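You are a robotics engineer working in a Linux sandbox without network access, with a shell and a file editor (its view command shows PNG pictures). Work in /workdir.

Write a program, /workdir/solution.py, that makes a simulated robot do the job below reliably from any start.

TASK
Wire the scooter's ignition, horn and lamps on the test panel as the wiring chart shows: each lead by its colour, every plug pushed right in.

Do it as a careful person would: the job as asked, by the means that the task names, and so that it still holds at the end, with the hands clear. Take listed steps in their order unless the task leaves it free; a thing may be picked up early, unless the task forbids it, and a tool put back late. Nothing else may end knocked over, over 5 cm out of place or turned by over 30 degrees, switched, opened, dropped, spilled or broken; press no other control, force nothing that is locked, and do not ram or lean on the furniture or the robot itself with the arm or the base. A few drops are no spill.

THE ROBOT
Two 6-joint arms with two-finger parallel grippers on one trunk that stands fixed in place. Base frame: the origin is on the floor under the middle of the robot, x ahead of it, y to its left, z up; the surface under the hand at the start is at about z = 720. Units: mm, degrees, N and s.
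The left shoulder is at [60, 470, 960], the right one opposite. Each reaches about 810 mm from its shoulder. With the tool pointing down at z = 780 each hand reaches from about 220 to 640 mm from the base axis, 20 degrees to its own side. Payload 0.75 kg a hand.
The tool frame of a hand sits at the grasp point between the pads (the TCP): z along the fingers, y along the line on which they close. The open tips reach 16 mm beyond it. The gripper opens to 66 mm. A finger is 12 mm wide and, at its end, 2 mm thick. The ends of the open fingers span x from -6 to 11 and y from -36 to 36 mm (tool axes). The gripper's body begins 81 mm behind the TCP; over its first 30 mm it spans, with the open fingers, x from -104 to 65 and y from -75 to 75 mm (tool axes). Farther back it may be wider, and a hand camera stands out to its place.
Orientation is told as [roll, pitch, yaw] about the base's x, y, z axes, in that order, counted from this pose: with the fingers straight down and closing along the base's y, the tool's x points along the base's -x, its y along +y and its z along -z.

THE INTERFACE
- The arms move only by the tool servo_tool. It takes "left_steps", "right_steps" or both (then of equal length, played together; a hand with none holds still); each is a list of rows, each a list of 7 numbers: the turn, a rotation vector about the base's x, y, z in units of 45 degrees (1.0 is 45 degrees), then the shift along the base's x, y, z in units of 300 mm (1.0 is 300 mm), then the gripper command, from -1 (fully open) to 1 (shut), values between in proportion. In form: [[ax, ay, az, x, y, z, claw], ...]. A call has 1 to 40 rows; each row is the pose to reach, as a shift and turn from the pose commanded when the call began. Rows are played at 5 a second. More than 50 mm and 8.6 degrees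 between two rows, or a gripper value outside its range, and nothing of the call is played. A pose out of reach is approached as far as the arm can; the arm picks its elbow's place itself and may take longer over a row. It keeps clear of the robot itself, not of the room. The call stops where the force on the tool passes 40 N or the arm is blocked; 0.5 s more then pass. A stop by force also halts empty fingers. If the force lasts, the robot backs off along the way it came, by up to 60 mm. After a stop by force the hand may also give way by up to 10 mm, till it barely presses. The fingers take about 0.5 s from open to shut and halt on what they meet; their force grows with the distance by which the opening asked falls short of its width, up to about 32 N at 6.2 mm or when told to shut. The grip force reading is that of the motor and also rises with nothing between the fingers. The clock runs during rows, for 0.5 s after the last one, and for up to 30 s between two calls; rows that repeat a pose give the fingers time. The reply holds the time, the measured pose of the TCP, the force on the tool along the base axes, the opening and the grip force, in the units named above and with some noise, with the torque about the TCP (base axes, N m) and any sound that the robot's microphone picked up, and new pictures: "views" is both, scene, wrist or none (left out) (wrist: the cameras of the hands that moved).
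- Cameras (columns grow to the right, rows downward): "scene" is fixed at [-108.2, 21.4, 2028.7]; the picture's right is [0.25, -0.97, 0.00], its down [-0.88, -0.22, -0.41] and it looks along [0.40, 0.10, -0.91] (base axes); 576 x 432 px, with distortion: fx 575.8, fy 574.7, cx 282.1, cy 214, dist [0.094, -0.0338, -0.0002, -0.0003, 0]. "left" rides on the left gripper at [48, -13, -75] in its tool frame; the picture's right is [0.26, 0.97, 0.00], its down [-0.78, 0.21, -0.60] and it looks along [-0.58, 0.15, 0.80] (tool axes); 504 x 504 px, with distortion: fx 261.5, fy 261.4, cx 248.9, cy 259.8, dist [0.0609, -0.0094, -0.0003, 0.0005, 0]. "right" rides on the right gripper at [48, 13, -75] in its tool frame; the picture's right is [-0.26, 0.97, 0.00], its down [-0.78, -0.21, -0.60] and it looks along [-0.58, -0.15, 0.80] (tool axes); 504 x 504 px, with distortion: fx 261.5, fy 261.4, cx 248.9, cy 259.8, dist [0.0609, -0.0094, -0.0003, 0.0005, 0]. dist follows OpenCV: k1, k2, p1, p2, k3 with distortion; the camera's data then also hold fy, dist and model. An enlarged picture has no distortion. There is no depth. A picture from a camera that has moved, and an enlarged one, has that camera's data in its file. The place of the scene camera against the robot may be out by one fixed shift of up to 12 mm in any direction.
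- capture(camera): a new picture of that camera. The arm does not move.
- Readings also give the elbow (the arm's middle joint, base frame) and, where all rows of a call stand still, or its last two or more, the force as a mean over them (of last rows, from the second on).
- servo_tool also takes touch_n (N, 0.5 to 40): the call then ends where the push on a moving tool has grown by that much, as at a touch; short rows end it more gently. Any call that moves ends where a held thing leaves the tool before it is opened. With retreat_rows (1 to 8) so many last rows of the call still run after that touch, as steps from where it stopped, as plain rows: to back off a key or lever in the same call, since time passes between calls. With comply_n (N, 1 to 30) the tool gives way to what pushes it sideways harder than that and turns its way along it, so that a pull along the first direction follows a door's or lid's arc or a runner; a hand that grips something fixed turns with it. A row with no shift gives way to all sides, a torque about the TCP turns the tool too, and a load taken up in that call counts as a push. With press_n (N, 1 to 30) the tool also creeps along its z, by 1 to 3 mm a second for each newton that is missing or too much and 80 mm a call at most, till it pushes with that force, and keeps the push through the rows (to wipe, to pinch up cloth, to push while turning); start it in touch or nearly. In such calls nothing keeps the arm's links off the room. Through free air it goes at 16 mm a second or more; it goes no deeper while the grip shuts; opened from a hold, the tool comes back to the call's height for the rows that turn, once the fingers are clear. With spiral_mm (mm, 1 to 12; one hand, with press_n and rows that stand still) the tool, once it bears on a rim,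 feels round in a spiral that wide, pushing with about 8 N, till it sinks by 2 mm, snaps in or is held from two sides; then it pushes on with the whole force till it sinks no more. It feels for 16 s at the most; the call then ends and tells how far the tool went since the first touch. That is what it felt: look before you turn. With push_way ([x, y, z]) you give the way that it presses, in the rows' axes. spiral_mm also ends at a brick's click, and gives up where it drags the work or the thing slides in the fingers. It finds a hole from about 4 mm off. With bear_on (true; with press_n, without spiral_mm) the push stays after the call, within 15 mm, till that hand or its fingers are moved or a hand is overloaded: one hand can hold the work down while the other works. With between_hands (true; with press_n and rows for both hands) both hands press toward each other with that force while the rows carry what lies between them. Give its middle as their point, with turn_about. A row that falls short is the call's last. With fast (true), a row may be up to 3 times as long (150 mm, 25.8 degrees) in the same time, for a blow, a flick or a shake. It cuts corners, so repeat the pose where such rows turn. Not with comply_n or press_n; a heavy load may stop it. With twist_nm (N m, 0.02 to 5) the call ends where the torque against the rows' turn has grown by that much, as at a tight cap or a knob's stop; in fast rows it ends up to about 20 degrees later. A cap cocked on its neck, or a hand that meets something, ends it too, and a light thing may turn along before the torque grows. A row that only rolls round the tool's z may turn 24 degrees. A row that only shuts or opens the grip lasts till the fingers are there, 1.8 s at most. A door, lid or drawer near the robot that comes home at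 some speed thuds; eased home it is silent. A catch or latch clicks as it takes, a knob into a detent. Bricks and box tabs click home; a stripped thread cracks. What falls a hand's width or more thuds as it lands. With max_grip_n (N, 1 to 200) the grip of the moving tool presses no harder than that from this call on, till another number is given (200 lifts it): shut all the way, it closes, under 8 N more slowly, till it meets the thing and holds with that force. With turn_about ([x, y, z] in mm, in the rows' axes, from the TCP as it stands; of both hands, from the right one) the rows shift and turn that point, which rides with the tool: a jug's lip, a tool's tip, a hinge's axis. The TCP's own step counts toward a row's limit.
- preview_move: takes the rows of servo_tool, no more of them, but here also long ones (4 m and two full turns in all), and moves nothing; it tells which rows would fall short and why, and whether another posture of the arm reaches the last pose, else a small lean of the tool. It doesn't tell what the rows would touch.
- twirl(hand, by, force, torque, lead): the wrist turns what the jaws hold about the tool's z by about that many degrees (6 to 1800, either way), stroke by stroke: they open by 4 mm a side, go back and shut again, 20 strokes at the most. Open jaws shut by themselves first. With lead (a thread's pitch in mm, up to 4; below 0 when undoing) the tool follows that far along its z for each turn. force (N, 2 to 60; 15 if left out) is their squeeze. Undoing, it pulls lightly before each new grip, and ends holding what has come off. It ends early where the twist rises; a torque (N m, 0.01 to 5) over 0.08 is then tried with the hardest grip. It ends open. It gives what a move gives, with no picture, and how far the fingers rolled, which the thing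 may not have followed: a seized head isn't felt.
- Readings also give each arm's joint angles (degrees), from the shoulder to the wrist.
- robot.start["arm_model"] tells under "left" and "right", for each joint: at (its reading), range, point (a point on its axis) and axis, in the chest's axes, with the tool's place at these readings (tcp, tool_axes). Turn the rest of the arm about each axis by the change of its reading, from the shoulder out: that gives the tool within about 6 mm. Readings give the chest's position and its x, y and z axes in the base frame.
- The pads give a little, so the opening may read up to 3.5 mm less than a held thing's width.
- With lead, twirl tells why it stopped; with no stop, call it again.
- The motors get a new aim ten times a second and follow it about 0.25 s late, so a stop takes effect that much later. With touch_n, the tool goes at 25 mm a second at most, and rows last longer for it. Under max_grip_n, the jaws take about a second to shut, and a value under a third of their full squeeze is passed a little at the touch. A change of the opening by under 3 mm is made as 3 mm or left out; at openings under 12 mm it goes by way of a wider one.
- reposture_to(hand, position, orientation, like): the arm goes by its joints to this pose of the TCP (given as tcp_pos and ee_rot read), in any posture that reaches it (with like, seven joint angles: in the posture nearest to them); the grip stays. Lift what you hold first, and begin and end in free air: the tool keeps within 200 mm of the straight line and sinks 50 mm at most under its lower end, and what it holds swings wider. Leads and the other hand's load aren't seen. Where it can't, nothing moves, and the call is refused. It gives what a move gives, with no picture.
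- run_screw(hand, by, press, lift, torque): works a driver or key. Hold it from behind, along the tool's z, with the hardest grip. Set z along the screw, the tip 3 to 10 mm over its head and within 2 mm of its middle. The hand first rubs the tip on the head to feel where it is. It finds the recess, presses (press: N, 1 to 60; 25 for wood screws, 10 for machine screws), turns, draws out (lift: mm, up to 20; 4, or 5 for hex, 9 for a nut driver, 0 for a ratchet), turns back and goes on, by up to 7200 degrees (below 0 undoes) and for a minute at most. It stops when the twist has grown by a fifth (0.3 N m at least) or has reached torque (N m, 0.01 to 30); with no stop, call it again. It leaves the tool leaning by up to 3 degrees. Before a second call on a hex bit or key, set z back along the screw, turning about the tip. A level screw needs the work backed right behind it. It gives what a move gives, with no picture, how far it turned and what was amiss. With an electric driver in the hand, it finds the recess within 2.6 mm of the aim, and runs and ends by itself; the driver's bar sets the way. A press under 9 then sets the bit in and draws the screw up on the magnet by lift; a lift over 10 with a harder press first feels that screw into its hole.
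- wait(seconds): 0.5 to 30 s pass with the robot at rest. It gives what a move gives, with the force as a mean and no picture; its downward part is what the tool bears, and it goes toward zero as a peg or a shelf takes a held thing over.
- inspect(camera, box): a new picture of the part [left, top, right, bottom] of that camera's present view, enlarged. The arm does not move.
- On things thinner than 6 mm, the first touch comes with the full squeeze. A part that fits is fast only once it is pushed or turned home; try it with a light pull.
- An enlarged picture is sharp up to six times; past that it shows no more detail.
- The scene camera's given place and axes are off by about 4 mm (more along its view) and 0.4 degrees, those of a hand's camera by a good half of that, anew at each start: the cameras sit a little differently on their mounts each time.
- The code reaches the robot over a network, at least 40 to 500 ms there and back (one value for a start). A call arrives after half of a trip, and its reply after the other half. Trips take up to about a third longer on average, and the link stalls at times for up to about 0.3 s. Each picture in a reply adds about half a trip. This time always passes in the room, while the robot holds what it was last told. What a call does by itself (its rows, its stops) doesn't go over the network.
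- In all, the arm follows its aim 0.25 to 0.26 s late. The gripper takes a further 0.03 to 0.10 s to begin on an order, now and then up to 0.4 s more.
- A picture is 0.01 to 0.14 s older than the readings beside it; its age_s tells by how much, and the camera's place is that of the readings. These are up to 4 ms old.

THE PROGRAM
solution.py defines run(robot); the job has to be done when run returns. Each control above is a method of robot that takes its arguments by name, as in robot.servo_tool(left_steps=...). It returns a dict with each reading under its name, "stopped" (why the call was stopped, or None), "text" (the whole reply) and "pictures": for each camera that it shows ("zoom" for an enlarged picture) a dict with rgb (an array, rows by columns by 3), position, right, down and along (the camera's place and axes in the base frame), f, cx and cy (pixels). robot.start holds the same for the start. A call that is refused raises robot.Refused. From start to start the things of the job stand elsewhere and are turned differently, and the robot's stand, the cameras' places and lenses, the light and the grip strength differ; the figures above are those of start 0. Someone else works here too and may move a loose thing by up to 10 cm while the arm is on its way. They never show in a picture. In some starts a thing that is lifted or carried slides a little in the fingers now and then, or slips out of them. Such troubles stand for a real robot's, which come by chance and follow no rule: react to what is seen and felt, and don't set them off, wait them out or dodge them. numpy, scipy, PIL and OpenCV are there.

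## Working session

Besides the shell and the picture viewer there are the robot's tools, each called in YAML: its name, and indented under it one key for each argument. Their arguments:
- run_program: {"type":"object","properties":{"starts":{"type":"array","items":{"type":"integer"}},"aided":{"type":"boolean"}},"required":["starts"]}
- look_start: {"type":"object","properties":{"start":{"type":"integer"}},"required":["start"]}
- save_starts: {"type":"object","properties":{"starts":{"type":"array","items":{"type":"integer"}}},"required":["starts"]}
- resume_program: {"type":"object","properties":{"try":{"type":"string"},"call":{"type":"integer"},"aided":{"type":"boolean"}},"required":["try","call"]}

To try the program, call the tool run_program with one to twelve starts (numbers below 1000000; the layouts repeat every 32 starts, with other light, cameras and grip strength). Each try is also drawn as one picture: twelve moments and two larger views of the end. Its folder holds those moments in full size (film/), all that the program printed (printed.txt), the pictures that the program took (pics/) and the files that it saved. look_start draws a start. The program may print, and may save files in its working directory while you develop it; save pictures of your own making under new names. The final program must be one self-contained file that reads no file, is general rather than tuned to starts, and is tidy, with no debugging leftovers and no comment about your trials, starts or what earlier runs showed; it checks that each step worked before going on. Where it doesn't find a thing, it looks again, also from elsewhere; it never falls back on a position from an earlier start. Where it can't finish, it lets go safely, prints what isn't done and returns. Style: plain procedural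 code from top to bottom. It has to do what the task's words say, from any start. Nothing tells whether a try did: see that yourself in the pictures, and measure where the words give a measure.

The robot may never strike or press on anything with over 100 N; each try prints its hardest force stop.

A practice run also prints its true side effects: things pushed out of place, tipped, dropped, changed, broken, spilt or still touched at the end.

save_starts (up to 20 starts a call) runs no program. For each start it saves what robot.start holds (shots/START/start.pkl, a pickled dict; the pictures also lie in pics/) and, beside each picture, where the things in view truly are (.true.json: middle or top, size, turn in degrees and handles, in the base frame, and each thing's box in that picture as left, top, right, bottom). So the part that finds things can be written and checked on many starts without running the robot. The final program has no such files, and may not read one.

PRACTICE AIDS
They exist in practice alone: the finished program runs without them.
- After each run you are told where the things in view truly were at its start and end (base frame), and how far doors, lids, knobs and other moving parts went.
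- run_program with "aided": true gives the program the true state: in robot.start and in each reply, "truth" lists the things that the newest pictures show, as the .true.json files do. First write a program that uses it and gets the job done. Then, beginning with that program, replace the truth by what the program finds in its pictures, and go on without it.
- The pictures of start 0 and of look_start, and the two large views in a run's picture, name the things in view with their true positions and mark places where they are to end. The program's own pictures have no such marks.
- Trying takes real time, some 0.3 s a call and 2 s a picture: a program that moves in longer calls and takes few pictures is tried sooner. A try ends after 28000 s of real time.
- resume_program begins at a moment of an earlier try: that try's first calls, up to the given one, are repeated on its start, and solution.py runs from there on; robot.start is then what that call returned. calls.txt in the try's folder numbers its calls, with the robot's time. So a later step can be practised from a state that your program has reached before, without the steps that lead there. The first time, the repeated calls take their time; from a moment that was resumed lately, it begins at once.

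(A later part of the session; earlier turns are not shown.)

```bash
cd /workdir && sed -n 1,400p job.py
```

```text
# ---------------------------------------------------------------- the wiring chart

# Each lead and its two sockets, in the order in which they are wired.
WIRING = {'red': ('MAGNETO IGN', 'COIL IGN'),
          'yellow': ('MAGNETO LIGHT', 'SWITCH IN'),
          'white': ('COIL STOP', 'SWITCH STOP'),
          'green': ('HORN HORN', 'SWITCH HORN'),
          'blue': ('HEADLAMP HEAD', 'SWITCH HEAD'),
          'purple': ('SWITCH TAIL', 'TAIL LAMP TAIL')}

# These leads cross aslant from the far row to these sockets of the near one, so their loops could sag over sockets that are still empty.
CROSSING = {'white': 'SWITCH STOP', 'green': 'SWITCH HORN', 'blue': 'SWITCH HEAD'}

# The free ends of these leads would be dragged to places where they are hard to take.
HUNG_OUT = [*CROSSING, 'purple']


# ---------------------------------------------------------------- room to move

# Upright shapes: x, y, half length, half width, rounding and top.
FIXTURES = [
    (0, 0, 2000, 2000, 0, BOARD_Z), (0, 0, *PLATE_HALF, 0, PLATE_Z),
    (-4, 142, 14, 39.5, 0, 0), (-4, 42, 14, 39.5, 0, 0), (-4, -50, 14, 21.5, 0, 0), (-4, -140, 14, 21.5, 0, 0),  # socket blocks
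    (-72, 35, 14, 99.5, 0, 0), (-72, -115, 14, 21.5, 0, 0),
    (58, 142, 44, 44, 44, 10), (56, 42, 17, 35, 0, 14), (80, 42, 15, 8, 0, 8), (58, -50, 36, 36, 36, 0),  # magneto, coil, horn
    (58, -140, 44, 44, 44, 24), (-70, -163, 16, 22, 0, 2), (-70, 163, 19, 24, 0, 10),  # lamps, switch
    (0, 200, 20, 5, 0, -28), (0, -200, 20, 5, 0, -28), (110, 0, 5, 20, 0, -28), (-110, 0, 5, 20, 0, -28),  # cleats
    (265, 0, 100, 330, 0, -10), (276, 0, 100, 330, 0, 40), (289, 0, 100, 330, 0, 100), (305, 0, 100, 330, 0, 220),  # chart
    (0, 770, 2000, 200, 0, 2000), (220, -740, 300, 300, 0, 200)]  # wall, engine
TRUNK = (0, 0, 172, 600, 0, 885)


def lattice(xs, ys, zs):
    return np.stack(np.meshgrid(xs, ys, zs), -1).reshape(-1, 3).astype(float)


def hand_points(opening):
    """Points on the fingers, the gripper's body, the two cameras and the wrist, in the tool's frame."""
    sections = np.array([(-81, -30, 25, 2, 40), (-30, -18, 16, 2, 25), (-6, -9.3, 12.2, 1, 14), (16, -1.4, 8.9, 0, 2)])
    parts = []
    for z in (16, 11, 5, -2, -10, -20, -32, -45, -60):
        back, front, inner, outer = (np.interp(z, sections[:, 0], column) for column in sections.T[1:])
        parts.append(lattice([back, front], np.outer([-1, 1], np.array([inner, outer]) + opening / 2).ravel(), z))
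    across = np.linspace(-1, 1, 5)
    return np.vstack(parts + [
        lattice([-30, 25], np.linspace(-75, 75, 13), [-81, -125]), lattice([-35, 35], [-35, 35], [-160, -200]),
        lattice([36, 48], 20 * across, -72), lattice([50, 66], 30 * across, [-81, -110]),
        lattice([-55, -80], 25 * across, -81), lattice(-104, 25 * across, [-96, -130])])


def distance_to(shapes, points):
    s = np.reshape(shapes, (-1, 6))
    d = np.abs(points[:, None, :2] - s[:, :2]) - s[:, 2:4] + s[:, 4:5]
    flat = norm(d.clip(0), axis=2) + d.max(2).clip(None, 0) - s[:, 4]
    high = points[:, None, 2] - s[:, 5]
    return np.where((flat > 0) & (high > 0), np.hypot(flat, high), np.maximum(flat, high)).min(1, initial=1e3)


def seated_shapes(top):
    return [(*SOCKETS[socket][:2], 7, 7, 7, top) for socket in state['seated']]


def awkwardness(hand, T, points):
    """A price for a pose: it grows toward the joints' limits and toward things, and is endless beyond them."""
    panel = nudge(state['x'][:6])
    q = inverse(hand, panel @ T) - state['x'][arm_part(hand)][OFFSET]
    slack = np.minimum(q - LIMITS[0], LIMITS[1] - q)
    if slack.min() < 0:
        return np.inf
    placed, reach = apply(T, points), norm(points - FINGERTIP, axis=1)
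    room = np.minimum(distance_to(FIXTURES + seated_shapes(36), placed), distance_to([TRUNK], apply(panel, placed))) - 0.04 * reach
    if room.min() < 0:
        return np.inf
    crowded = (1 - room / (1 + 0.08 * reach)).clip(0).max()
    brushed = (1 - distance_to(seated_shapes(75), placed) / 15).clip(0, 1).max()
    return ((1 - slack / [20, 20, 20, 20, 27, 20]).clip(0) ** 2).sum() * 4 + crowded * 4 + brushed * 2


def raised(T, height):
    return frame(p=height * UP) @ T


def above(T, points, level):
    """The pose lifted, if need be, till all the points are at this level."""
    return raised(T, max(0, level - apply(T, points)[:, 2].min()))


def holding(hand):
    return state[hand]['opening'] == 0 and 9 < state[hand]['gap'] < 16


def way_up(hand, q, points, level):
    """Joint readings from q straight up till the points are at this level. The tool stays parallel unless the wrist would bend through."""
    start = true_tool(hand, q)
    path = [q] + line(hand, start, above(start, points, level), 20)
    if min(step[4] for step in path) < min(q[4] - 2, 16) or np.abs(np.diff(path, axis=0)).max() > 20:
        path = [bring_to(hand, q, true_tool(hand, step)[:3, 3]) for step in path]
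    return path


def travel(hand, T, level=110, load=()):
    """Go to T by way of a level that the hand and its load stay above."""
    points = np.vstack([hand_points(state[hand]['opening']), *load])
    for _ in range(3):
        up, down = (way_up(hand, q, points, level) for q in (state[hand]['q'], joints_for(hand, T)))
        first, last = up[-1], down[-1]
        start, end = (true_tool(hand, q)[:3, 3] for q in (first, last))
        n = int(max(np.abs(last - first).max() / 7, norm(end - start) / 35)) + 1
        across = []
        for s in np.arange(1, n) / n:
            q = first + (last - first) * s
            pose = frame(true_tool(hand, q)[:3, :3], start + (end - start) * s)
            across.append(bring_to(hand, q, above(pose, points, level)[:3, 3]))
        follow(hand, up[1:] + across + down[::-1], hold=1)
        if norm(tool(hand)[:3, 3] - T[:3, 3]) < 20:
            return True
        note(hand, 'SHORT', T[:3, 3])  # DEBUG
        if len(load) and not holding(hand):
            break
    return False


def right_wrist(hand):
    """If the wrist has bent through to its other side, lift the hand and bring the arm back to its usual posture."""
    robot = state['robot']
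    if state['reply'][hand + '_joint angles'][5] < 0:
        note(hand, 'FLIPPED')  # DEBUG
        glide(hand, above(tool(hand), hand_points(66), 200))
        try:
            take_readings(robot.reposture_to(hand=hand, position=[310, -440 * SIDE[hand], SOCKET_HEIGHT + 260], orientation=[0, 0, 0],
                                             like=robot.start[hand + '_joint angles']))
        except robot.Refused as reason:
            print(f'The {hand} arm stays in its posture:', reason)


def park(hand):
    right_wrist(hand)
    state[hand]['opening'] = 66.0
    travel(hand, inv(nudge(state['x'][:6])) @ frame(attitude(0, 0), (310, -440 * SIDE[hand], SOCKET_HEIGHT + 260)), 140)


def call_up(hand):
    """Make this the hand at work, with the other one out of its way."""
    if state['at work'] not in (None, hand):
        park(state['at work'])
    right_wrist(hand)
    state['at work'] = hand


def outward(hand, point):
    return heading_of(apply(nudge(state['x'][:6]), point) - state[hand]['shoulder'])


# ---------------------------------------------------------------- getting to know the arms

def viewpoint(target, R, distance):
    return frame(R, np.array(target, float) - distance * R[:, 2] - 10 * R[:, 0])


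def learn_arm(hand):
    """Look at the panel from several sides, to learn where the arm, its camera and its fingers truly are."""
    call_up(hand)
    pics = []
    side = -SIDE[hand]
    for (x, y), swing, tilt, distance in [((-30, 90), 30, 0, 190), ((-30, 20), 80, 25, 90), ((-30, 40), 85, 50, 80),
                                          ((-30, 100), -25, 0, 100), ((-10, 130), 115, -35, 90), ((-30, 40), 0, 35, 110)]:
        target = np.array([x, y * side, 0])
        options = [viewpoint(target, attitude(outward(hand, target) + side * swing * s, tilt + more), distance)
                   for s in (1, 0.75, 0.5, 0.25, 0) for more in (0, -15, 15, 30, 45)]
        T = next((T for T in options if awkwardness(hand, T, hand_points(66)) < 3), None)
        if T is not None:
            travel(hand, T, 60)
            pics.append(look(hand))
            note(hand, 'learn', pics[-1]['marks'], pic=pics[-1])  # DEBUG
            if not pics[0]['marks']:
                return False
    if sum(pic['marks'] > 0 for pic in pics) < 3:
        return False
    find_fingers(hand, pics)
    return True


# ---------------------------------------------------------------- finding plugs

LOOKOUTS = [(x, y, BOARD_Z) for y in (260, -260, 100, -100, 370, -370) for x in (-110, 50)] + [(-140, 0, BOARD_Z)]


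def close_up(hand, point, half):
    """An enlarged picture of what lies within so many mm of a point."""
    arm = state[hand]
    T = tool(hand) @ tool_camera(hand)
    pic = dict(f=262, cx=252, cy=252, T=T)
    size = np.clip(half * pic['f'] / max(apply(inv(T), point)[2], 30), 42, 250)
    corner = np.clip(pixels(pic, point) - size, 0, 504 - 2 * size)
    pic = dict(state['robot'].inspect(camera=hand, box=[int(b) for b in (*corner, *(corner + 2 * size))])['pictures']['zoom'])
    arm['q'] = inverse(hand, camera_frame(pic) @ inv(arm['mount']))
    return dict(pic, T=tool(hand) @ tool_camera(hand))


def measure_plug(hand, colour, P, doubt, sway, least=0.62):
    """The pose of the plug that should be near P, or None if too few of its edges are seen."""
    pic = close_up(hand, P[:3, 3], 30 + 2 * doubt)
    ray = unit(P[:3, 3] - pic['T'][:3, 3])
    rough, score = match_plug(pic, colour, P, doubt * np.eye(3) + 1.5 * doubt * np.outer(ray, ray), sway)
    fits = []
    for start, rounds in ((P, 0), (rough, 0), (rough, 2), (P, 2)):
        if all(share < least + 0.18 for _, share in fits):
            fits.append(fit_plug(pic, start, rounds))
    if all(share < least + 0.05 for _, share in fits):
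        fits.append(fit_plug(pic, max((fit_plug(pic, start, 0) for start in lookalikes(rough, ray)), key=lambda fit: fit[1])[0]))
    P, share = max(fits, key=lambda fit: fit[1])
    note(hand, 'plug', colour, score, share, P[:3, 3], P[:3, 2], pic=pic, plug=P)  # DEBUG
    return P if share > least else None


def mouth(socket):
    return np.array([*SOCKETS[socket][:2], 0.0])


def standing_plug(socket, short=0):
    return plug_frame(mouth(socket) + (BODY + short) * UP, -UP)


def sockets_of(colour):
    return [socket for socket, lead in state['seated'].items() if lead == colour]


def stands_in(P, sockets):
    return any(norm(P[:3, 3] - mouth(socket) - BODY * UP) < 16 and P[2, 2] < -0.5 for socket in sockets)


def overlook(target, turned, slant=0):
    """Bring the nearer hand's camera over a place and take a picture."""
    options = [(awkwardness(hand, T, hand_points(66)) + abs(tilt - slant) / 15 + abs(swing - turned) / 20 + (hand != state['at work']) * 2
                + SIDE[hand] * target[1] / 100, hand, T)
               for hand in SIDE for swing in range(-120, 121, 30) for tilt in (0, -15, 15, 30, 45)
               for T in [above(viewpoint(target, attitude(outward(hand, target) + swing, tilt), 180), hand_points(66), 120)]]
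    price, hand, T = min(options, key=lambda option: option[0])
    if price == np.inf:
        return None
    call_up(hand)
    state[hand]['opening'] = 66.0
    travel(hand, T)
    return look(hand)


def survey():
    """Look over the board on both sides of the panel, and note for each lead the plug that lies nearest to its first socket."""
    places = {colour: [] for colour in WIRING}
    for target in LOOKOUTS[:4]:
        pic = overlook(np.array(target, float), 0)
        if pic is not None: note(pic['hand'], 'survey', target, pic['marks'], pic=pic)  # DEBUG
        for colour, known in places.items():
            for rough in spot_plugs(pic, colour)[:3] if pic is not None else ():
                if len(known) < 2 and all(norm(rough[:2, 3] - place[:2]) > 25 for place in known):
                    P = measure_plug(pic['hand'], colour, rough, 4, 0.3)
                    known += [] if P is None else [P[:3, 3]]
    for colour, (socket, _) in WIRING.items():
        state['last seen'][colour] = min(places[colour], key=lambda place: norm(place - mouth(socket)), default=mouth(socket))
    note('left', 'surveyed', *places.values())  # DEBUG


def find_loose_plugs(colour, socket):
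    """The plugs of a colour that are not known to be in a socket; the search begins where the lead was last seen."""
    near = state['last seen'][colour]
    views = [(near, 0), (near, 60), (near, -60)] + [(place, 0) for place in sorted(LOOKOUTS, key=lambda place: norm(place - near))]
    found, wanted = [], 2 - len(sockets_of(colour))
    for n, (target, turned) in enumerate(views):
        if len(found) == wanted or (found and n >= 3):
            break
        pic = overlook(np.array(target, float), turned)
        if pic is None:
            continue
        note(pic['hand'], 'overlook', target, pic['marks'], pic=pic)  # DEBUG
        roughs = [rough for rough in spot_plugs(pic, colour) if not stands_in(rough, state['seated'])][:5]
        if socket in state['tried'] and norm(target[:2] - mouth(socket)[:2]) < 100:
            roughs.append(standing_plug(socket, 3))
        for rough in roughs:
            if len(found) < wanted and all(norm(rough[:3, 3] - other[:3, 3]) > 10 for other in found):
                P = measure_plug(pic['hand'], colour, rough, 4, 0.3)
                if P is not None and not stands_in(P, state['seated']) and all(norm(P[:3, 3] - other[:3, 3]) > 10 for other in found):
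                    found.append(P)
    return found


# ---------------------------------------------------------------- taking hold

GOOD_ANGLES, RELEASE = (50, 56, 61), 26


def grasp_pose(P, angle, lean=0, shallow=0):
    """The tool's pose on a plug, with this angle between fingers and pin, leaning to the side about the plug's axis."""
    R = turn([0, -angle, 0])
    fingertip = np.array([shallow - 4.7 + 5.15 * abs(R[2, 2]), 0, 3])
    return plug_frame(P[:3, 3], P[:3, 2]) @ frame(turn([0, 0, lean])) @ frame(R, fingertip - R @ FINGERTIP)


def hover(G, height):
    """The grasp drawn back so that the plug stays in the plane between the fingers."""
    return frame(p=height * unit(UP - G[:3, 1] * G[2, 1] - 0.2 * G[:3, 2])) @ G


def upright(H, socket, height, heading):
    """The tool's pose that holds the plug over a socket with the pin's tip at a height. H is the plug's pose in the hand."""
    plug = plug_frame((*SOCKETS[socket][:2], height + PIN_TIP), -UP, -zyz(heading, 90)[:, 2])
    return plug @ inv(plug_frame(H[:3, 3], H[:3, 2], -UP))


def plan_insertion(hand, H, socket):
    """The price and the heading of the easiest way to put the held plug into the socket."""
    if not 35 < np.degrees(np.arccos(H[2, 2])) < 66:
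        return np.inf, 0
    points = hand_points(RELEASE)
    return min((max(awkwardness(hand, upright(H, socket, z, heading), points) for z in (-15, 30)) + abs(wrap(heading - 25)) / 60, heading)
               for heading in range(-130, 131, 5))


def ideal_hold(angle):
    """The pose in the hand of a plug that is held as planned."""
    return inv(grasp_pose(np.eye(4), angle)) @ plug_frame((0, 0, 0), UP)


def insertion_price(hand, angle, socket):
    """What it will cost to put a plug that is held at this angle straight into the socket.
    The right arm is too far away to lean the last plug of a crossing lead well."""
    key = hand, angle, socket, len(state['seated'])
    if key not in state['prices']:
        state['prices'][key] = plan_insertion(hand, ideal_hold(angle), socket)[0] + abs(angle - GOOD_ANGLES[0]) / 6
    return state['prices'][key] + 5 * (hand == 'right' and socket in CROSSING.values())


def plan_grasp(hand, P, socket):
    """The price and the figures of the best grasp on a plug; one that has to be followed by a second grasp costs more."""
    best = np.inf, None
    regrasp = min(min(insertion_price(hand, angle, socket) for angle in GOOD_ANGLES) + 9, 22)
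    if inverse(hand, nudge(state['x'][:6]) @ frame(attitude(outward(hand, P[:3, 3]), 60), P[:3, 3]))[2] < LIMITS[0, 2]:
        return best
    for angle in GOOD_ANGLES + (75, 90, 105, 120):
        onward = min(insertion_price(hand, angle, socket), regrasp)
        for opening, shallow in ((32, 0), (24, 1.4), (21, 2.9)):
            points = hand_points(opening)
            for lean in sorted([-7, 7, *range(-180, 180, 12)], key=abs):
                G = grasp_pose(P, angle, lean, shallow)
                price = onward + shallow * 1.5 + 4 * (1 + G[2, 2])
                if price < best[0] and G[2, 2] < -0.45:
                    price += awkwardness(hand, G, points)
                    if price < best[0]:
                        best = price, (opening, angle, lean, shallow)
    return best


def check_hold(hand, colour):
    """Whether the fingers hold a plug. Its pose in the hand is measured anew, and kept unless a clearer view has shown the same."""
    arm = state[hand]
    if not holding(hand):
        note(hand, 'LOST')  # DEBUG
        return False
    pic = dict(close_up(hand, apply(tool(hand), FINGERTIP), 42), T=tool_camera(hand))
    fits = [fit_plug(pic, arm['plug'], 0)]
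    if fits[0][1] < 0.75:
        fits += [fit_plug(pic, H, 0) for H in search_fingers(pic, colour)]
    H, share = max(fits, key=lambda fit: fit[1])
    before, now = (pixels(pic, apply(pose, [PIN_TIP * UP, -BODY * UP])) for pose in (arm['plug'], H))
    moved = norm(now - before, axis=1).max() * norm(H[:3, 3] - pic['T'][:3, 3]) / pic['f']
    if share > 0.56 and (moved > 0.7 or share > min(arm['clearness'], 0.75) - 0.05):
        arm['plug'], arm['clearness'] = H, share
    note(hand, 'held', share, moved, arm['plug'] is H, arm['plug'][:3, 3], np.degrees(np.arccos(arm['plug'][2, 2])), pic=pic, plug=H)  # DEBUG
    return True


def let_go(hand):
    """Open a little and draw the fingers back."""
    set_opening(hand, RELEASE, rows=3)
    glide(hand, raised(tool(hand) @ frame(p=-14 * UP), 10), step=8, hold=0)


def close_on(hand, colour, P, G):
    """Go to the grasp G on the plug at P, take it and lift it; tells whether it came."""
    glide(hand, G, step=3)
    settle(hand, G, tolerance=1, tries=2)
    note(hand, 'down', twist(inv(G) @ tool(hand)))  # DEBUG
    set_opening(hand, 0, rows=4)
    state[hand].update(plug=inv(tool(hand)) @ P, clearness=0)
    glide(hand, raised(G, 30), step=12)
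    return check_hold(hand, colour)


def pick(hand, colour, P, socket):
    """Take the plug that was seen at P, and tell whether it came."""
    call_up(hand)
    for attempt in range(3):
        price, plan = plan_grasp(hand, P, socket)
        note(hand, 'grasp', price, plan, P[:3, 3], heading_of(P[:3, 2]))  # DEBUG
        if plan is None:
            return False
        state[hand]['opening'], *grip = plan
        planned = P
        if not travel(hand, hover(grasp_pose(P, *grip), 40), 110 if attempt == 0 else -100):
```

```bash
cd /workdir && sed -n 400,800p job.py
```

```text
        if not travel(hand, hover(grasp_pose(P, *grip), 40), 110 if attempt == 0 else -100):
            return False
        P = measure_plug(hand, colour, P, 5, 0.2)
        if P is None:
            return False
        if norm(P[:3, 3] - planned[:3, 3]) < 6 and P[:3, 2] @ planned[:3, 2] > 0.99:
            break
    glide(hand, hover(grasp_pose(P, *grip), 9), step=10)
    P = measure_plug(hand, colour, P, 2, 0.1)
    state[hand]['shallow'] = grip[2] > 2
    return P is not None and close_on(hand, colour, P, grasp_pose(P, *grip))


def carry(hand, colour, T):
    """Bring the held plug to where the tool is at T, and tell whether it is there and still held."""
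    H = state[hand]['plug']
    start, end = (apply(pose, H[:3, 3])[:2] for pose in (tool(hand), T))
    route = np.c_[np.linspace(start, end, 12), np.zeros(12)]
    loops = [(*SOCKETS[socket][:2], 7, 7, 7, 1) for socket, lead in state['seated'].items() if lead != colour]
    level = 75 if distance_to(loops, route).min() < 35 else 40 if distance_to(FIXTURES[1:2], route + PLATE_Z * UP).min() < 10 else -20
    return travel(hand, T, level if norm(end - start) > 20 else -100, [apply(H, PIN_TIP * UP)]) and check_hold(hand, colour)


# ---------------------------------------------------------------- putting a plug down for a better hold

RESTS = [(-150, y) for y in range(-240, 241, 40)] + [(x, y) for x in (-90, -45, 0, 45, 90) for y in (-245, 245)]


def plan_rest(hand, colour, socket):
    """The tool's pose that puts the held plug on the board, at a new place from which a hand can take it well.
    If the other end is plugged in, the lead swings the plug back into line with itself, so it is laid that way."""
    H = state[hand]['plug']
    held = inv(plug_frame(H[:3, 3], H[:3, 2], -UP))
    here = apply(tool(hand), H[:3, 3])[:2]
    anchors = [SOCKETS[seat][:2] for seat in sockets_of(colour)]
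    root = (anchors + [state['last seen'][colour][:2]])[0]
    leads = [place[:2] for lead, place in state['last seen'].items() if lead != colour and len(sockets_of(lead)) < 2]
    points, best = hand_points(24), (np.inf, None)
    for place in np.array(RESTS):
        if any(norm(place - anchor) > 205 for anchor in anchors):
            continue
        cost = (norm(place - here) + norm(place - SOCKETS[socket][:2])) / 100
        cost += 8 * sum(norm((place - lead) * [1, 0.7]) < 78 for lead in leads)
        cost += 8 * sum(norm(place - used) < 50 for used in state['rests'].get(socket, ()))
        for swing in (-15, 0, 15) if anchors else range(-75, 76, 15):
            P = lying_plug(*place, BOARD_Z + RADIUS + 1, heading_of(place - root) + swing)
            price = cost + (swing / 45) ** 2
            if price < best[0]:
                price += awkwardness(hand, raised(P @ held, 3), points)
            if price < best[0]:
                price += min(30, *(insertion_price(taker, angle, socket) + awkwardness(taker, grasp_pose(P, angle), points) + (taker != hand)
                                   for taker in SIDE for angle in GOOD_ANGLES))
            if price < best[0]:
                best = price, P @ held
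    note(hand, 'rest', best[0], None if best[1] is None else ((best[1] @ H)[:3, 3], heading_of((best[1] @ H)[:3, 2])))  # DEBUG
    return best[1]


def tow(hand, colour, place):
    """Carry the held plug far enough from the lead's other end, which is out of reach at this place, to draw that after it."""
    points = hand_points(0)
    poses = [true_tool(hand, bring_to(hand, state[hand]['q'], (x, y, 70))) for x, y in RESTS]
    T = min(poses, key=lambda T: abs(norm(T[:2, 3] - place[:2]) - 310) / 10 + abs(T[1, 3] - place[1]) / 40 + min(awkwardness(hand, T, points), 99))
    note(hand, 'tow', T[:3, 3])  # DEBUG
    return carry(hand, colour, T)


def lay_down(hand, colour, socket):
    """Put the held plug on the board, to be taken again with a better hold."""
    T = plan_rest(hand, colour, socket)
    if T is None:
        glide(hand, raised(tool(hand), -60), step=5, touch_n=10)
    elif carry(hand, colour, raised(T, 20)):
        glide(hand, T, step=5)
        settle(hand, T, tolerance=1.5, tries=2)
    state['last seen'][colour] = apply(tool(hand), state[hand]['plug'][:3, 3])
    state['rests'].setdefault(socket, []).append(state['last seen'][colour][:2])
    let_go(hand)


# ---------------------------------------------------------------- keeping the leads in order

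def leaning_pose(hand, place, heading, way, lean):
    """The easiest pose of the tool that has the held plug at a place, with about this heading, and its tail leaning about that way."""
    H, points = state[hand]['plug'], hand_points(0)
    options = []
    for swing, veer, more in lattice(range(-60, 46, 15), (-20, 0, 20), (-15, 0, 15)):
        R = turn((lean + more) * zyz(way + veer + 90, 90)[:, 2]) @ upright(H, 'HORN HORN', 0, heading + swing)[:3, :3]
        T = frame(R, place - R @ H[:3, 3])
        options.append((awkwardness(hand, T, points) + abs(swing) / 40 + abs(veer) / 40 + abs(more) / 20, T))
    price, T = min(options, key=lambda option: option[0])
    return T if price < np.inf else None


def wave(hand, places, level, *lean):
    """Take the held plug through these places with its tail leaning; the way to the first one keeps above a level."""
    for T in [leaning_pose(hand, place, *lean) for place in places]:
        note(hand, 'wave', None if T is None else ((T @ state[hand]['plug'])[:3, 3], heading_of(-(T @ state[hand]['plug'])[:3, 2])))  # DEBUG
        if T is not None and holding(hand):
            travel(hand, T, level, [FINGERTIP])
            level = -100
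            if state.get('watch'): scene((-60, -130, 60), 300)  # DEBUG


def hang_out(hand, colour, socket):
    """Lift the lead clear of the board and set its free end down in front of the panel, pointing a way that makes it easy to take."""
    y = SOCKETS[socket][1]
    if colour in CROSSING:
        landing, way, heading, lean = (-145, np.clip(min(100 - state['x'][4], 20), y + 20, y + 110), BOARD_Z), 110, 70, 35
    else:
        landing, way, heading, lean = (-138, y - 200, BOARD_Z), -110, -90, 60
    side = 22 * (colour in CROSSING)
    arc = apply(frame(turn([0, 0, way]), landing), [(14, side, 316), (-2, side, 245), (-74, side, 216), (-141, side, 161)])
    wave(hand, [np.r_[tool(hand)[:2, 3], 280], *arc], -100, heading, way, lean)
    state['last seen'][colour] = np.array(landing)


def lay_loop(hand, socket, other):
    """Stretch the lead and bring its second plug down leaning, so that the loop falls away from the sockets that are still empty."""
    span = mouth(socket) - mouth(other)
    back = np.cross(unit(span), UP)
    stretch = min(norm(span) + 45, 170)
    top = mouth(other) + stretch * unit(span) + (20 + np.sqrt(190 ** 2 - stretch ** 2)) * UP
    places = [top + 15 * back, mouth(socket) + 20 * back + 70 * UP, mouth(socket) + 50 * UP]
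    wave(hand, places, 90, plan_insertion(hand, state[hand]['plug'], socket)[1], heading_of(back), 50)


# ---------------------------------------------------------------- plugging in

FINGER_CORNER = np.array([8.9, 0.0, 16.0])


def steer(hand, point, place):
    follow(hand, [bring_to(hand, state[hand]['q'], place, point)], hold=1)


def touch_down(hand, tip, target):
    """Steer the pin down onto the socket's mouth. It aims a little short, since the arm slides outward as it presses."""
    target = target - 1.1 * zyz(outward(hand, target), 90)[:, 2]
    trail = [apply(tool(hand), tip) - target]  # DEBUG
    for height in (6, 4, 3, 3, 3, 3):
        miss = apply(tool(hand), tip) - target
        if norm(miss[:2]) > 0.9 or miss[2] > 4.5:
            steer(hand, tip, target + height * UP)
            trail.append(apply(tool(hand), tip) - target)  # DEBUG
    for height in (-1, -3):
        steer(hand, tip, target + height * UP)
        trail.append(apply(tool(hand), tip) - target)  # DEBUG
    note(hand, 'enter', *trail[-4:])  # DEBUG


def push(hand, point, place, forces, closing, width=0.35):
    """Press a point of the tool down, harder each round, with a closing round after a snap, and ease off. Tells whether it snapped.
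    The push rocks round, since a plug jams unless it stands straight; only the light rounds are used far above the place."""
    arm = state[hand]
    out = zyz(outward(hand, place), 90)[:, 2]
    aim, snaps, bias = arm['q'] + arm['slack'], state['snaps'], 0
    miss = apply(tool(hand), point) - place
    trail = ['B']  # DEBUG
    for force in forces:
        if miss[2] < 4.5 if force < 6 else miss[2] > 7:
            continue
        last = state['snaps'] > snaps
        force = closing if last else force
        q = bring_to(hand, arm['q'], place + max(miss[2] - 4, 0) * UP, point)
        sway = [min(force / 2, 6) * (np.sin(a) * out + width * np.cos(a) * np.cross(UP, out)) for a in -np.arange(7) * np.pi / 3] + [0]
        aims = [q + yielding(hand, q, point, side + bias * out - force * UP) for side in sway]
        done = play(hand, aims, aim)
        aim = aims[-1] if done else arm['q']
        miss = apply(tool(hand), point) - place
        bias = np.clip(bias - 2 * (miss @ out + 0.08 * force), -4, 4)
        trail += [force, np.array([miss @ out, miss @ np.cross(UP, out), miss[2] + place[2]]), round(arm['force'][2]), '*' * (state['snaps'] - snaps)]  # DEBUG
        if last or not done or norm(miss[:2]) > 4 or norm(arm['force']) > 34 or (miss[2] < -2.5 and state['snaps'] == snaps):
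            break
    note(hand, 'pushed', *trail)  # DEBUG
    play(hand, [(aim + arm['q']) / 2, arm['q']], aim)
    arm['slack'] = np.zeros(6)
    return state['snaps'] > snaps


def shortfall(hand, colour, socket):
    """How far the plug that stands in the socket is from being right down, or None if none is seen there."""
    P = measure_plug(hand, colour, standing_plug(socket, 1), 2, 0.1, least=0.52)
    if P is None or P[2, 2] > -0.95:
        return None
    eye = (tool(hand) @ tool_camera(hand))[:3, 3] - mouth(socket)
    ray = P[:3, 3] - mouth(socket) - eye
    centre = eye - ray * (eye[:2] @ ray[:2]) / (ray[:2] @ ray[:2])
    return centre[2] - BODY if norm(centre[:2]) < 3 and norm(centre - eye - ray) < 0.06 * norm(ray) else None


def withdraw(hand):
    """Draw the fingers back along themselves, since a finger that rises under the arch of a lead catches on it."""
    poses = [tool(hand) @ frame(p=-back * UP) for back in (32, 22, 12)]
    T = next((T for T in poses if awkwardness(hand, T, hand_points(RELEASE)) < np.inf), poses[-1])
    note(hand, 'withdraw', norm(T[:3, 3] - tool(hand)[:3, 3]))  # DEBUG
    glide(hand, T, step=12, hold=0)


def see_home(hand, colour, socket, snapped):
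    """With the open fingers just behind a socket: tell whether a plug stands in it, and note whether that is right down.
    If it is not, it is pushed by its tail, where the fingers cannot slide. One that needs several pushes is visited again later."""
    lowest = np.inf
    for attempt in range(5):
        short = shortfall(hand, colour, socket)
        note(hand, 'short', short)  # DEBUG
        home = snapped if short is None else short < 0.1 + 0.25 * snapped or lowest - 0.25 < short < 0.7
        if home or attempt == 4:
            state['seated'][socket], state['home'][socket] = colour, home
            state['doubtful'][socket] = not home or (attempt > 1 and (short is None or short > 0.1))
            break
        lowest = min(lowest, 4 if short is None else short)
        place = mouth(socket) + 1.5 * unit(tool(hand)[:3, 2] * [1, 1, 0]) + (2 * BODY + 1.5 + lowest) * UP
        for back in (8, 3, 0, 0):
            steer(hand, FINGER_CORNER + back * UP, place + back / 2 * UP)
        set_opening(hand, 0, rows=4)
        if state[hand]['gap'] < 3:
            let_go(hand)
            break
        forces = (12, 17, 22, 25, 27, 28, 28)
        snapped |= push(hand, FINGER_CORNER, place * [1, 1, 0] + (2 * BODY + 3) * UP, forces, 25, 0.35 if attempt == 0 else 0.8)
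        let_go(hand)
        look(hand)
    withdraw(hand)
    return socket in state['seated']


def best_way_to(socket):
    """The price, the heading and the hand of the easiest way to a plug that stands in the socket."""
    return min((*plan_insertion(hand, ideal_hold(GOOD_ANGLES[0]), socket), hand) for hand in SIDE)


def push_again(colour, socket):
    """Go with the better placed hand to a plug that may stand too high in its socket, and tell whether it is there."""
    state['seated'].pop(socket, None)
    price, heading, hand = best_way_to(socket)
    if price == np.inf:
        state['seated'][socket], state['home'][socket], state['doubtful'][socket] = colour, False, False
        return True
    call_up(hand)
    state[hand]['opening'] = RELEASE
    T = upright(ideal_hold(GOOD_ANGLES[0]), socket, -4, heading)
    travel(hand, T @ frame(p=-35 * UP))
    look(hand)
    glide(hand, T @ frame(p=-14 * UP), step=8)
    look(hand)
    return see_home(hand, colour, socket, False)


def insert(hand, colour, socket):
    """Carry the held plug to the socket and push it in, and tell whether it stands there."""
    arm = state[hand]
    for along, across in ((0, 0), (0, 0), (1.5, 0), (-1.5, 0), (0, 1.5), (0, -1.5)):
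        price, heading = plan_insertion(hand, arm['plug'], socket)
        note(hand, 'insertion', price, heading)  # DEBUG
        if price == np.inf or not carry(hand, colour, upright(arm['plug'], socket, 22, heading)):
            return False
        glide(hand, upright(arm['plug'], socket, 10, heading), step=8)
        pic = look(hand, (90, 0, 410, 320))
        note(hand, 'over', pic['marks'], pic=pic)  # DEBUG
        if not check_hold(hand, colour):
            return False
        if awkwardness(hand, upright(arm['plug'], socket, -15, heading), hand_points(RELEASE)) == np.inf:
            continue
        state['tried'].add(socket)
        tip = apply(arm['plug'], PIN_TIP * UP)
        touch_down(hand, tip, mouth(socket) + turn([0, 0, heading]) @ [along, across, 0])
        firm = not arm['shallow'] and bool(price < 2)
        snapped = push(hand, tip, mouth(socket) - 11 * UP, (3, 4, 5, 9, 13) + (17, 20, 22) * firm, 17 if firm else 13)
        if snapped or (apply(tool(hand), tip)[2] < -4 and check_hold(hand, colour) and apply(tool(hand) @ arm['plug'], PIN_TIP * UP)[2] < -6):
            let_go(hand)
            if not snapped and best_way_to(socket)[0] < price - 1.5:
                withdraw(hand)
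                return push_again(colour, socket)
            return see_home(hand, colour, socket, snapped)
        glide(hand, raised(tool(hand), 20), step=5)
        if not check_hold(hand, colour):
            return False
    return False


def connect(colour, socket):
    """Get a plug of this colour into the socket, and tell whether that worked."""
    for _ in range(7):
        plugs = find_loose_plugs(colour, socket)
        if any(stands_in(P, [socket]) for P in plugs) and push_again(colour, socket):
            return True
        if not plugs:
            return False
        prices = [min((plan_grasp(hand, P, socket)[0], hand) for hand in SIDE) for P in plugs]
        note('left', 'options', prices)  # DEBUG
        i = np.argmin([price + norm(P[:3, 3] - state['last seen'][colour]) / 3 for (price, _), P in zip(prices, plugs)])
        (price, hand), other = prices[i], plugs[i - 1][:3, 3]
        state['last seen'][colour] = other
        if price == np.inf:
            return False
        if not pick(hand, colour, plugs[i], socket):
            continue
        if plan_insertion(hand, state[hand]['plug'], socket)[0] < np.inf:
            if colour in CROSSING and sockets_of(colour):
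                lay_loop(hand, socket, *sockets_of(colour))
            elif colour in HUNG_OUT and not sockets_of(colour):
                hang_out(hand, colour, socket)
            elif prices[i - 1][0] == np.inf:
                tow(hand, colour, other)
            if holding(hand) and insert(hand, colour, socket):
                return True
        if holding(hand):
            lay_down(hand, colour, socket)
        else:
            state['last seen'][colour] = np.r_[tool(hand)[:2, 3], PLATE_Z]
    return False


# ---------------------------------------------------------------- checking the work

def is_empty(pic, socket):
    """Whether the socket's ring shows, which a plug would cover."""
    score = match_mark(pic, pic['rgb'].astype(np.float32).mean(2), pic['T'], state['marks'][list(SOCKETS).index(socket)], 2, 3)
    return score is not None and score.max() > 0.8


def faulty_sockets():
    """Look at every plug once more, since work on its neighbours may have drawn it out, and tell which may not be home."""
    faulty = [socket for socket in state['seated'] if state['doubtful'][socket]]
    unseen = [socket for socket in state['seated'] if socket not in faulty]
    for turned in (0, 60, -60):
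        for y in (-100, 0, 110):
            near = [socket for socket in unseen if abs(SOCKETS[socket][1] - y) < 65]
            pic = overlook(np.array([-35, y, BODY]), turned, 15) if near else None
            if pic is not None: note(pic['hand'], 'check', y, turned, pic['marks'], pic=pic)  # DEBUG
            for socket in near if pic is not None and pic['marks'] else ():
                short = np.inf if is_empty(pic, socket) else shortfall(pic['hand'], state['seated'][socket], socket)
                note(pic['hand'], 'checked', socket, short)  # DEBUG
                if short is not None:
                    unseen.remove(socket)
                    faulty += [socket] * int(short > 1.5)
    note('left', 'unseen', unseen, faulty)  # DEBUG
    return faulty


# ---------------------------------------------------------------- the job

def find_panel():
    """Find the panel and learn both arms by it; if that fails, the arms are moved aside for another look."""
    for _ in range(3):
        state['x'] = np.r_[panel_from_afar(), np.zeros(60)]
        state['P'] = np.diag(np.r_[0.1, 0.1, 2, 15, 15, 1, ARM_SPREAD, ARM_SPREAD] ** 2)
        if learn_arm('right') and learn_arm('left'):
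            return True
        for hand in SIDE:
            park(hand)
    return False


def open_jobs():
    return [(colour, socket) for colour, sockets in WIRING.items() for socket in sockets if socket not in state['seated']]


def wire_panel():
    for _ in range(3):
        for colour, socket in open_jobs():
            ok = connect(colour, socket)  # DEBUG=connect(colour, socket)
            print('RESULT', colour, socket, ok, state['home'].get(socket), state['doubtful'].get(socket)); scene((-20, 0, 30), 300); dump(socket.replace(' ', '_'))  # DEBUG
        faulty = faulty_sockets()
        if not faulty and not open_jobs():
            return
        for socket in faulty:
            state['last seen'][state['seated'][socket]] = mouth(socket)
            push_again(state['seated'][socket], socket)


def run(robot):
    start_up(robot)
    state.update({'marks': draw_marks(), 'seated': {}, 'home': {}, 'doubtful': {}, 'tried': set(), 'prices': {}, 'rests': {},
                  'last seen': {}, 'at work': 'right'})
    try:
        if find_panel():
            dump('learnt')  # DEBUG
            survey()
            wire_panel()
        else:
            print('The panel was not found.')
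    except robot.Refused as reason:
        print('A move was refused:', reason)
    if holding(state['at work']):
        let_go(state['at work'])
    park(state['at work'])
    for colour, sockets in WIRING.items():
        for socket in sockets:
            if socket not in state['seated']:
                print(f'Not done: there is no {colour} plug in {socket}.')
            elif not state['home'][socket]:
                print(f'Not done: the {colour} plug in {socket} may not be right in.')
    scene((-20, 0, 30), 300); print(' ' * 3000)  # DEBUG
```

```bash
cd /workdir && cat dev.py lib.py mk.sh final.py log.sh show.py t44.py t45.py e23.py e22.py
```

```text
import pickle
np.set_printoptions(precision=2, suppress=True, linewidth=250)
count = [0]
def slim():
    return {k: v for k, v in state.items() if k not in ('robot', 'marks', 'reply')}
def fmt(v):
    if isinstance(v, (float, np.floating)): return '%.2f' % v
    if isinstance(v, (tuple, list)): return '(' + ', '.join(fmt(a) for a in v) + ')'
    if isinstance(v, np.ndarray): return '[' + ' '.join(('%.2f' if np.abs(v).max() < 1.01 else '%.1f') % a for a in v.ravel()) + ']'
    return str(v)
def note(hand, what, *values, pic=None, plug=None):
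    r = state['reply']; name = ''
    if pic is not None:
        count[0] += 1; name = 'p%03d' % count[0]
        small = dict(pic); small['png'] = cv2.imencode('.png', small.pop('rgb'))[1].tobytes()
        pickle.dump(dict(pic=small, state=slim(), plug=plug, what=what), open(name + '.pkl', 'wb'))
    print('%6.1f' % r['clock'], hand[0], what, name, *[fmt(v) for v in values], '|', *tool(hand)[:3, 3].round().astype(int), 'q', *state[hand]['q'].round().astype(int), 'g', state[hand]['gap'])
def dump(name='state'):
    pickle.dump(slim(), open(name + '.pkl', 'wb')); print('dumped', name, 'at', state['reply']['clock'])
def restore(robot, data):
    import base64, zlib
    state.update(pickle.loads(zlib.decompress(base64.b64decode(data)))); state['robot'] = robot; state.setdefault('snaps', 0); state.setdefault('rests', {}); state.setdefault('doubtful', {s: False for s in state['seated']}); state.setdefault('drawn', dict.fromkeys(SOCKETS, 0)); state.setdefault('home', {s: True for s in state['seated']}); state['prices'] = {}; state['marks'] = draw_marks(); take_readings(robot.start)
def scene(centre, half=200):
    pic = state['robot'].inspect(camera='scene', box=[0, 0, 576, 432])['pictures']['zoom'] if 'scenecam' not in state else state['scenecam']
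    pic = state['scenecam'] = {k: v for k, v in pic.items() if k != 'rgb'}
    c = apply(nudge(state['x'][:6]), centre)
    u, v = pixels(pic, c, camera_frame(pic)); w = min(half * pic['f'] / norm(c - pic['position']), 288)
    u = np.clip(u, w, 576 - w); v = np.clip(v, .75 * w, 432 - .75 * w)
    note('left', 'scene', pic=state['robot'].inspect(camera='scene', box=[int(u - w), int(v - .75 * w), int(u + w), int(v + .75 * w)])['pictures']['zoom'])
import os
for f in ('core.py','panel.py','plug.py','job.py','dev.py'):
    exec(open('/workdir/'+f).read())
def load(run,n):
    d=pickle.load(open(f'/workdir/runs/{run}/{n}.pkl','rb')); state.update(d.get('state',{})); 
    if 'marks' not in state: state['marks']=draw_marks()
    pic=d['pic']
    if 'png' in pic: pic['rgb']=cv2.imdecode(np.frombuffer(pic['png'],np.uint8),1)
    pic['plug']=d.get('plug'); pic['what']=d.get('what','')
    return pic
def bright(rgb,g=0.7): return (255*(rgb[:,:,::-1]/255.)**g).astype(np.uint8).copy()
def overlay(pic,P,k=3,half=40,g=0.7):
    im=cv2.resize(bright(pic['rgb'],g),None,fx=k,fy=k,interpolation=cv2.INTER_CUBIC)
    X,_=plug_outline(apply(inv(P),pic['T'][:3,3])); X=np.vstack([X,[[0,0,PIN_TIP]]])
    for u in pixels(pic,apply(P,X)): cv2.circle(im,tuple(((u+.5)*k).astype(int)),1,(255,0,255),-1)
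    c=(pixels(pic,P[:3,3])+.5)*k; s=half*k*pic['f']/norm(P[:3,3]-pic['T'][:3,3])
    M=np.array([[s/200,0,c[0]-s],[0,s/200,c[1]-s]])
    return cv2.warpAffine(im,M,(400,400),flags=cv2.WARP_INVERSE_MAP|cv2.INTER_LINEAR)
def sheet(ims,cols,name='m'):
    H=max(i.shape[0] for i in ims);W=max(i.shape[1] for i in ims)
    ims=[np.pad(i,((0,H-i.shape[0]),(0,W-i.shape[1]),(0,0))) for i in ims]
    while len(ims)%cols: ims.append(ims[0]*0)
    cv2.imwrite(f'/workdir/tmp/{name}.png',np.vstack([np.hstack(ims[i:i+cols]) for i in range(0,len(ims),cols)]))
class Fake: pass
def offline(s):
    import json
    r=Fake(); r.start=pickle.load(open(f'/workdir/shots/{s}/start.pkl','rb')); start_up(r)
    state['x']=np.zeros(66); state['seated']={}; state['prices']={}; state['at work']=None
    state['x'][3:6]=[*CENTRES[s],768]
import json
CENTRES={int(k):v for k,v in json.load(open('/workdir/centres.json')).items()} if os.path.exists('/workdir/centres.json') else {}
#!/bin/bash
# mk.sh exp.py [statefile]
cd /workdir
cat core.py panel.py plug.py $( [ -f job.py ] && echo job.py ) dev.py > solution.py
if [ -n "$2" ]; then python3 -c "
import base64,zlib;print('DATA =',repr(base64.b64encode(zlib.compress(open('$2','rb').read())).decode()))" >> solution.py; fi
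cat $1 >> solution.py
python3 -m py_compile solution.py
"""Build the tidy solution.py from the parts."""
import re, py_compile, sys
out = []
for name in ('core.py', 'panel.py', 'plug.py', 'job.py'):
    for line in open('/workdir/' + name).read().split('\n')[:-1]:
        m = re.search(r'  # DEBUG(=(.*))?$', line)
        if not m: out.append(line)
        elif m.group(2): out.append(re.match(' *', line).group(0) + m.group(2))
target = sys.argv[1] if len(sys.argv) > 1 else '/workdir/solution.py'
open(target, 'w').write('\n'.join(out) + '\n')
py_compile.compile(target, doraise=True)
#!/bin/bash
# log.sh run [pattern] [width]
grep -E "${2:-RESULT|pushed|lay down|depth|grasp|insertion}" runs/$1/printed.txt | sed -e 's/ it sank and bears again.*/ SANK/' -e 's/the force on the tool passed its limit.*/FORCE/' -e 's/  */ /g' | cut -c1-${3:-130}
import sys
exec(open('/workdir/lib.py').read())
# usage: show.py rundir cols size n n n-m ...
run,cols,size=sys.argv[1],int(sys.argv[2]),int(sys.argv[3])
ims=[]; ns=[]
for a in sys.argv[4:]:
    if a[0].isdigit():
        b=a.split('-'); ns+=['p%03d'%i for i in range(int(b[0]),int(b[-1])+1)]
    else:
        import re
        ns+=[m.group(1) for m in re.finditer(r' %s (p\d\d\d)'%a, open(f'/workdir/runs/{run}/printed.txt').read())]
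for n in ns:
    if not os.path.exists(f'/workdir/runs/{run}/{n}.pkl'): continue
    pic=load(run,n); im=bright(pic['rgb'])
    if pic['plug'] is not None:
        P=pic['plug']; X,_=plug_outline(apply(inv(P),pic['T'][:3,3])); X=np.vstack([X,[[0,0,PIN_TIP]]])
        for u in pixels(pic,apply(P,X)): cv2.circle(im,tuple(np.clip(u+.5,-999,999).astype(int)),1,(255,0,255),-1)
    k=size/im.shape[1]; im=cv2.resize(im,None,fx=k,fy=k,interpolation=cv2.INTER_AREA if k<1 else cv2.INTER_CUBIC)
    cv2.putText(im,n+' '+pic['what'],(3,14),0,0.5,(0,255,255),1); ims.append(im)
sheet(ims,cols)
exec(open('/workdir/lib.py').read())
import re,sys,time
# for each overlook followed by a plug picture that was accepted (or given), redo spot + measure on the saved zoom
def note(*a,**k): pass
def trial(run,n,z,colour):
    pic=load(run,n); zp=load(run,z)
    global close_up
    close_up=lambda *a: zp
    roughs=[r for r in spot_plugs(pic,colour) if not stands_in(r,state['seated'])]
    d=[norm(pixels(zp,r[:3,3])-252)/ (zp['f']/norm(r[:3,3]-zp['T'][:3,3])) for r in roughs]
    if not d or min(d)>15: return 'notspotted'
    i=int(np.argmin(d)); P=measure_plug('left',colour,roughs[i],4,0.3)
    return 'rank%d '%i+('FAIL' if P is None else 'ok %.1f'%norm(P[:3,3]-zp['plug'][:3,3]))
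if sys.argv[1]=='x':
    for n,z in (('p071','p073'),('p077','p082'),('p089','p091'),('p095','p097')): print(n,trial('040_start110',n,z,'white'))
else:
  for run in sys.argv[1:]:
    last=None; out=[]
    for l in open(f'runs/{run}/printed.txt'):
        w=l.split()
        if len(w)<4: continue
        if w[2]=='overlook': last=w[3]
        elif w[2]=='grasp': last=None
        elif w[2]=='plug' and last and float(w[6])>0.62: out.append(w[4][0]+':'+trial(run,last,w[3],w[4]))
    print(run,' | '.join(out),flush=True)
exec(open('/workdir/lib.py').read())
import re
ims=[]
def note(hand,what,*v,pic=None,plug=None):
    print('   ',[fmt(a) for a in v]); ims.append(overlay(pic,plug,k=1))
def trial(run,n,z,colour):
    pic=load(run,n); zp=load(run,z)
    global close_up
    close_up=lambda *a: zp
    roughs=[r for r in spot_plugs(pic,colour) if not stands_in(r,state['seated'])]
    d=[norm(pixels(zp,r[:3,3])-252)/ (zp['f']/norm(r[:3,3]-zp['T'][:3,3])) for r in roughs]
    i=int(np.argmin(d)); print(run,n,'rough',roughs[i][:3,3].round(),roughs[i][:3,2].round(2),'logged',zp['plug'][:3,3].round(),zp['plug'][:3,2].round(2))
    ims.append(overlay(zp,roughs[i],k=1))
    P=measure_plug('left',colour,roughs[i],4,0.3)
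for n,z in (('p071','p073'),('p077','p082'),('p095','p097')): trial('040_start110',n,z,'white')
def seq(run):
    last=None; out=[]
    for l in open(f'runs/{run}/printed.txt'):
        w=l.split()
        if len(w)<4: continue
        if w[2]=='overlook': last=w[3]
        elif w[2]=='grasp': last=None
        elif w[2]=='plug' and last and float(w[6])>0.62: out.append((run,last,w[3],w[4]))
    return out
trial(*seq('040_start115')[5]); trial(*seq('040_start96')[7]); trial(*seq('040_start106')[7])
sheet(ims,4)


# fault injection: now and then the held plug is dropped on the way
_travel, _luck = travel, {}
def travel(hand, T, level=110, load=()):
    rng = _luck.setdefault('rng', np.random.default_rng(int(abs(state['x'][3]) * 1000)))
    if len(load) and holding(hand) and _luck.get('n', 0) < 4 and rng.random() < 0.16:
        _luck['n'] = _luck.get('n', 0) + 1
        real, cut = follow, rng.random()
        def part(hand, path, hold=0, **o):
            k = max(1, int(len(path) * cut))
            real(hand, path[:k]); note(hand, 'INJECTED')
            set_opening(hand, 24, rows=3); set_opening(hand, 0, rows=3)
            globals()['follow'] = real
            return real(hand, path[k - 1:], hold, **o)
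        globals()['follow'] = part
    return _travel(hand, T, level, load)


def run(robot):
    restore(robot, DATA)
    for colour, _, place in WIRING[5:]: state['last seen'][colour] = np.array([*place, BOARD_Z])
    state["watch"] = True; withdraw(state['at work'])
    for colour, socket in open_jobs():
        print('RESULT', colour, socket, connect(colour, socket), state['home'].get(socket)); scene((-60, -130, 30), 240); dump(socket.replace(' ', '_'))
    park(state['at work'])
    scene((-20, 0, 30), 300)
```

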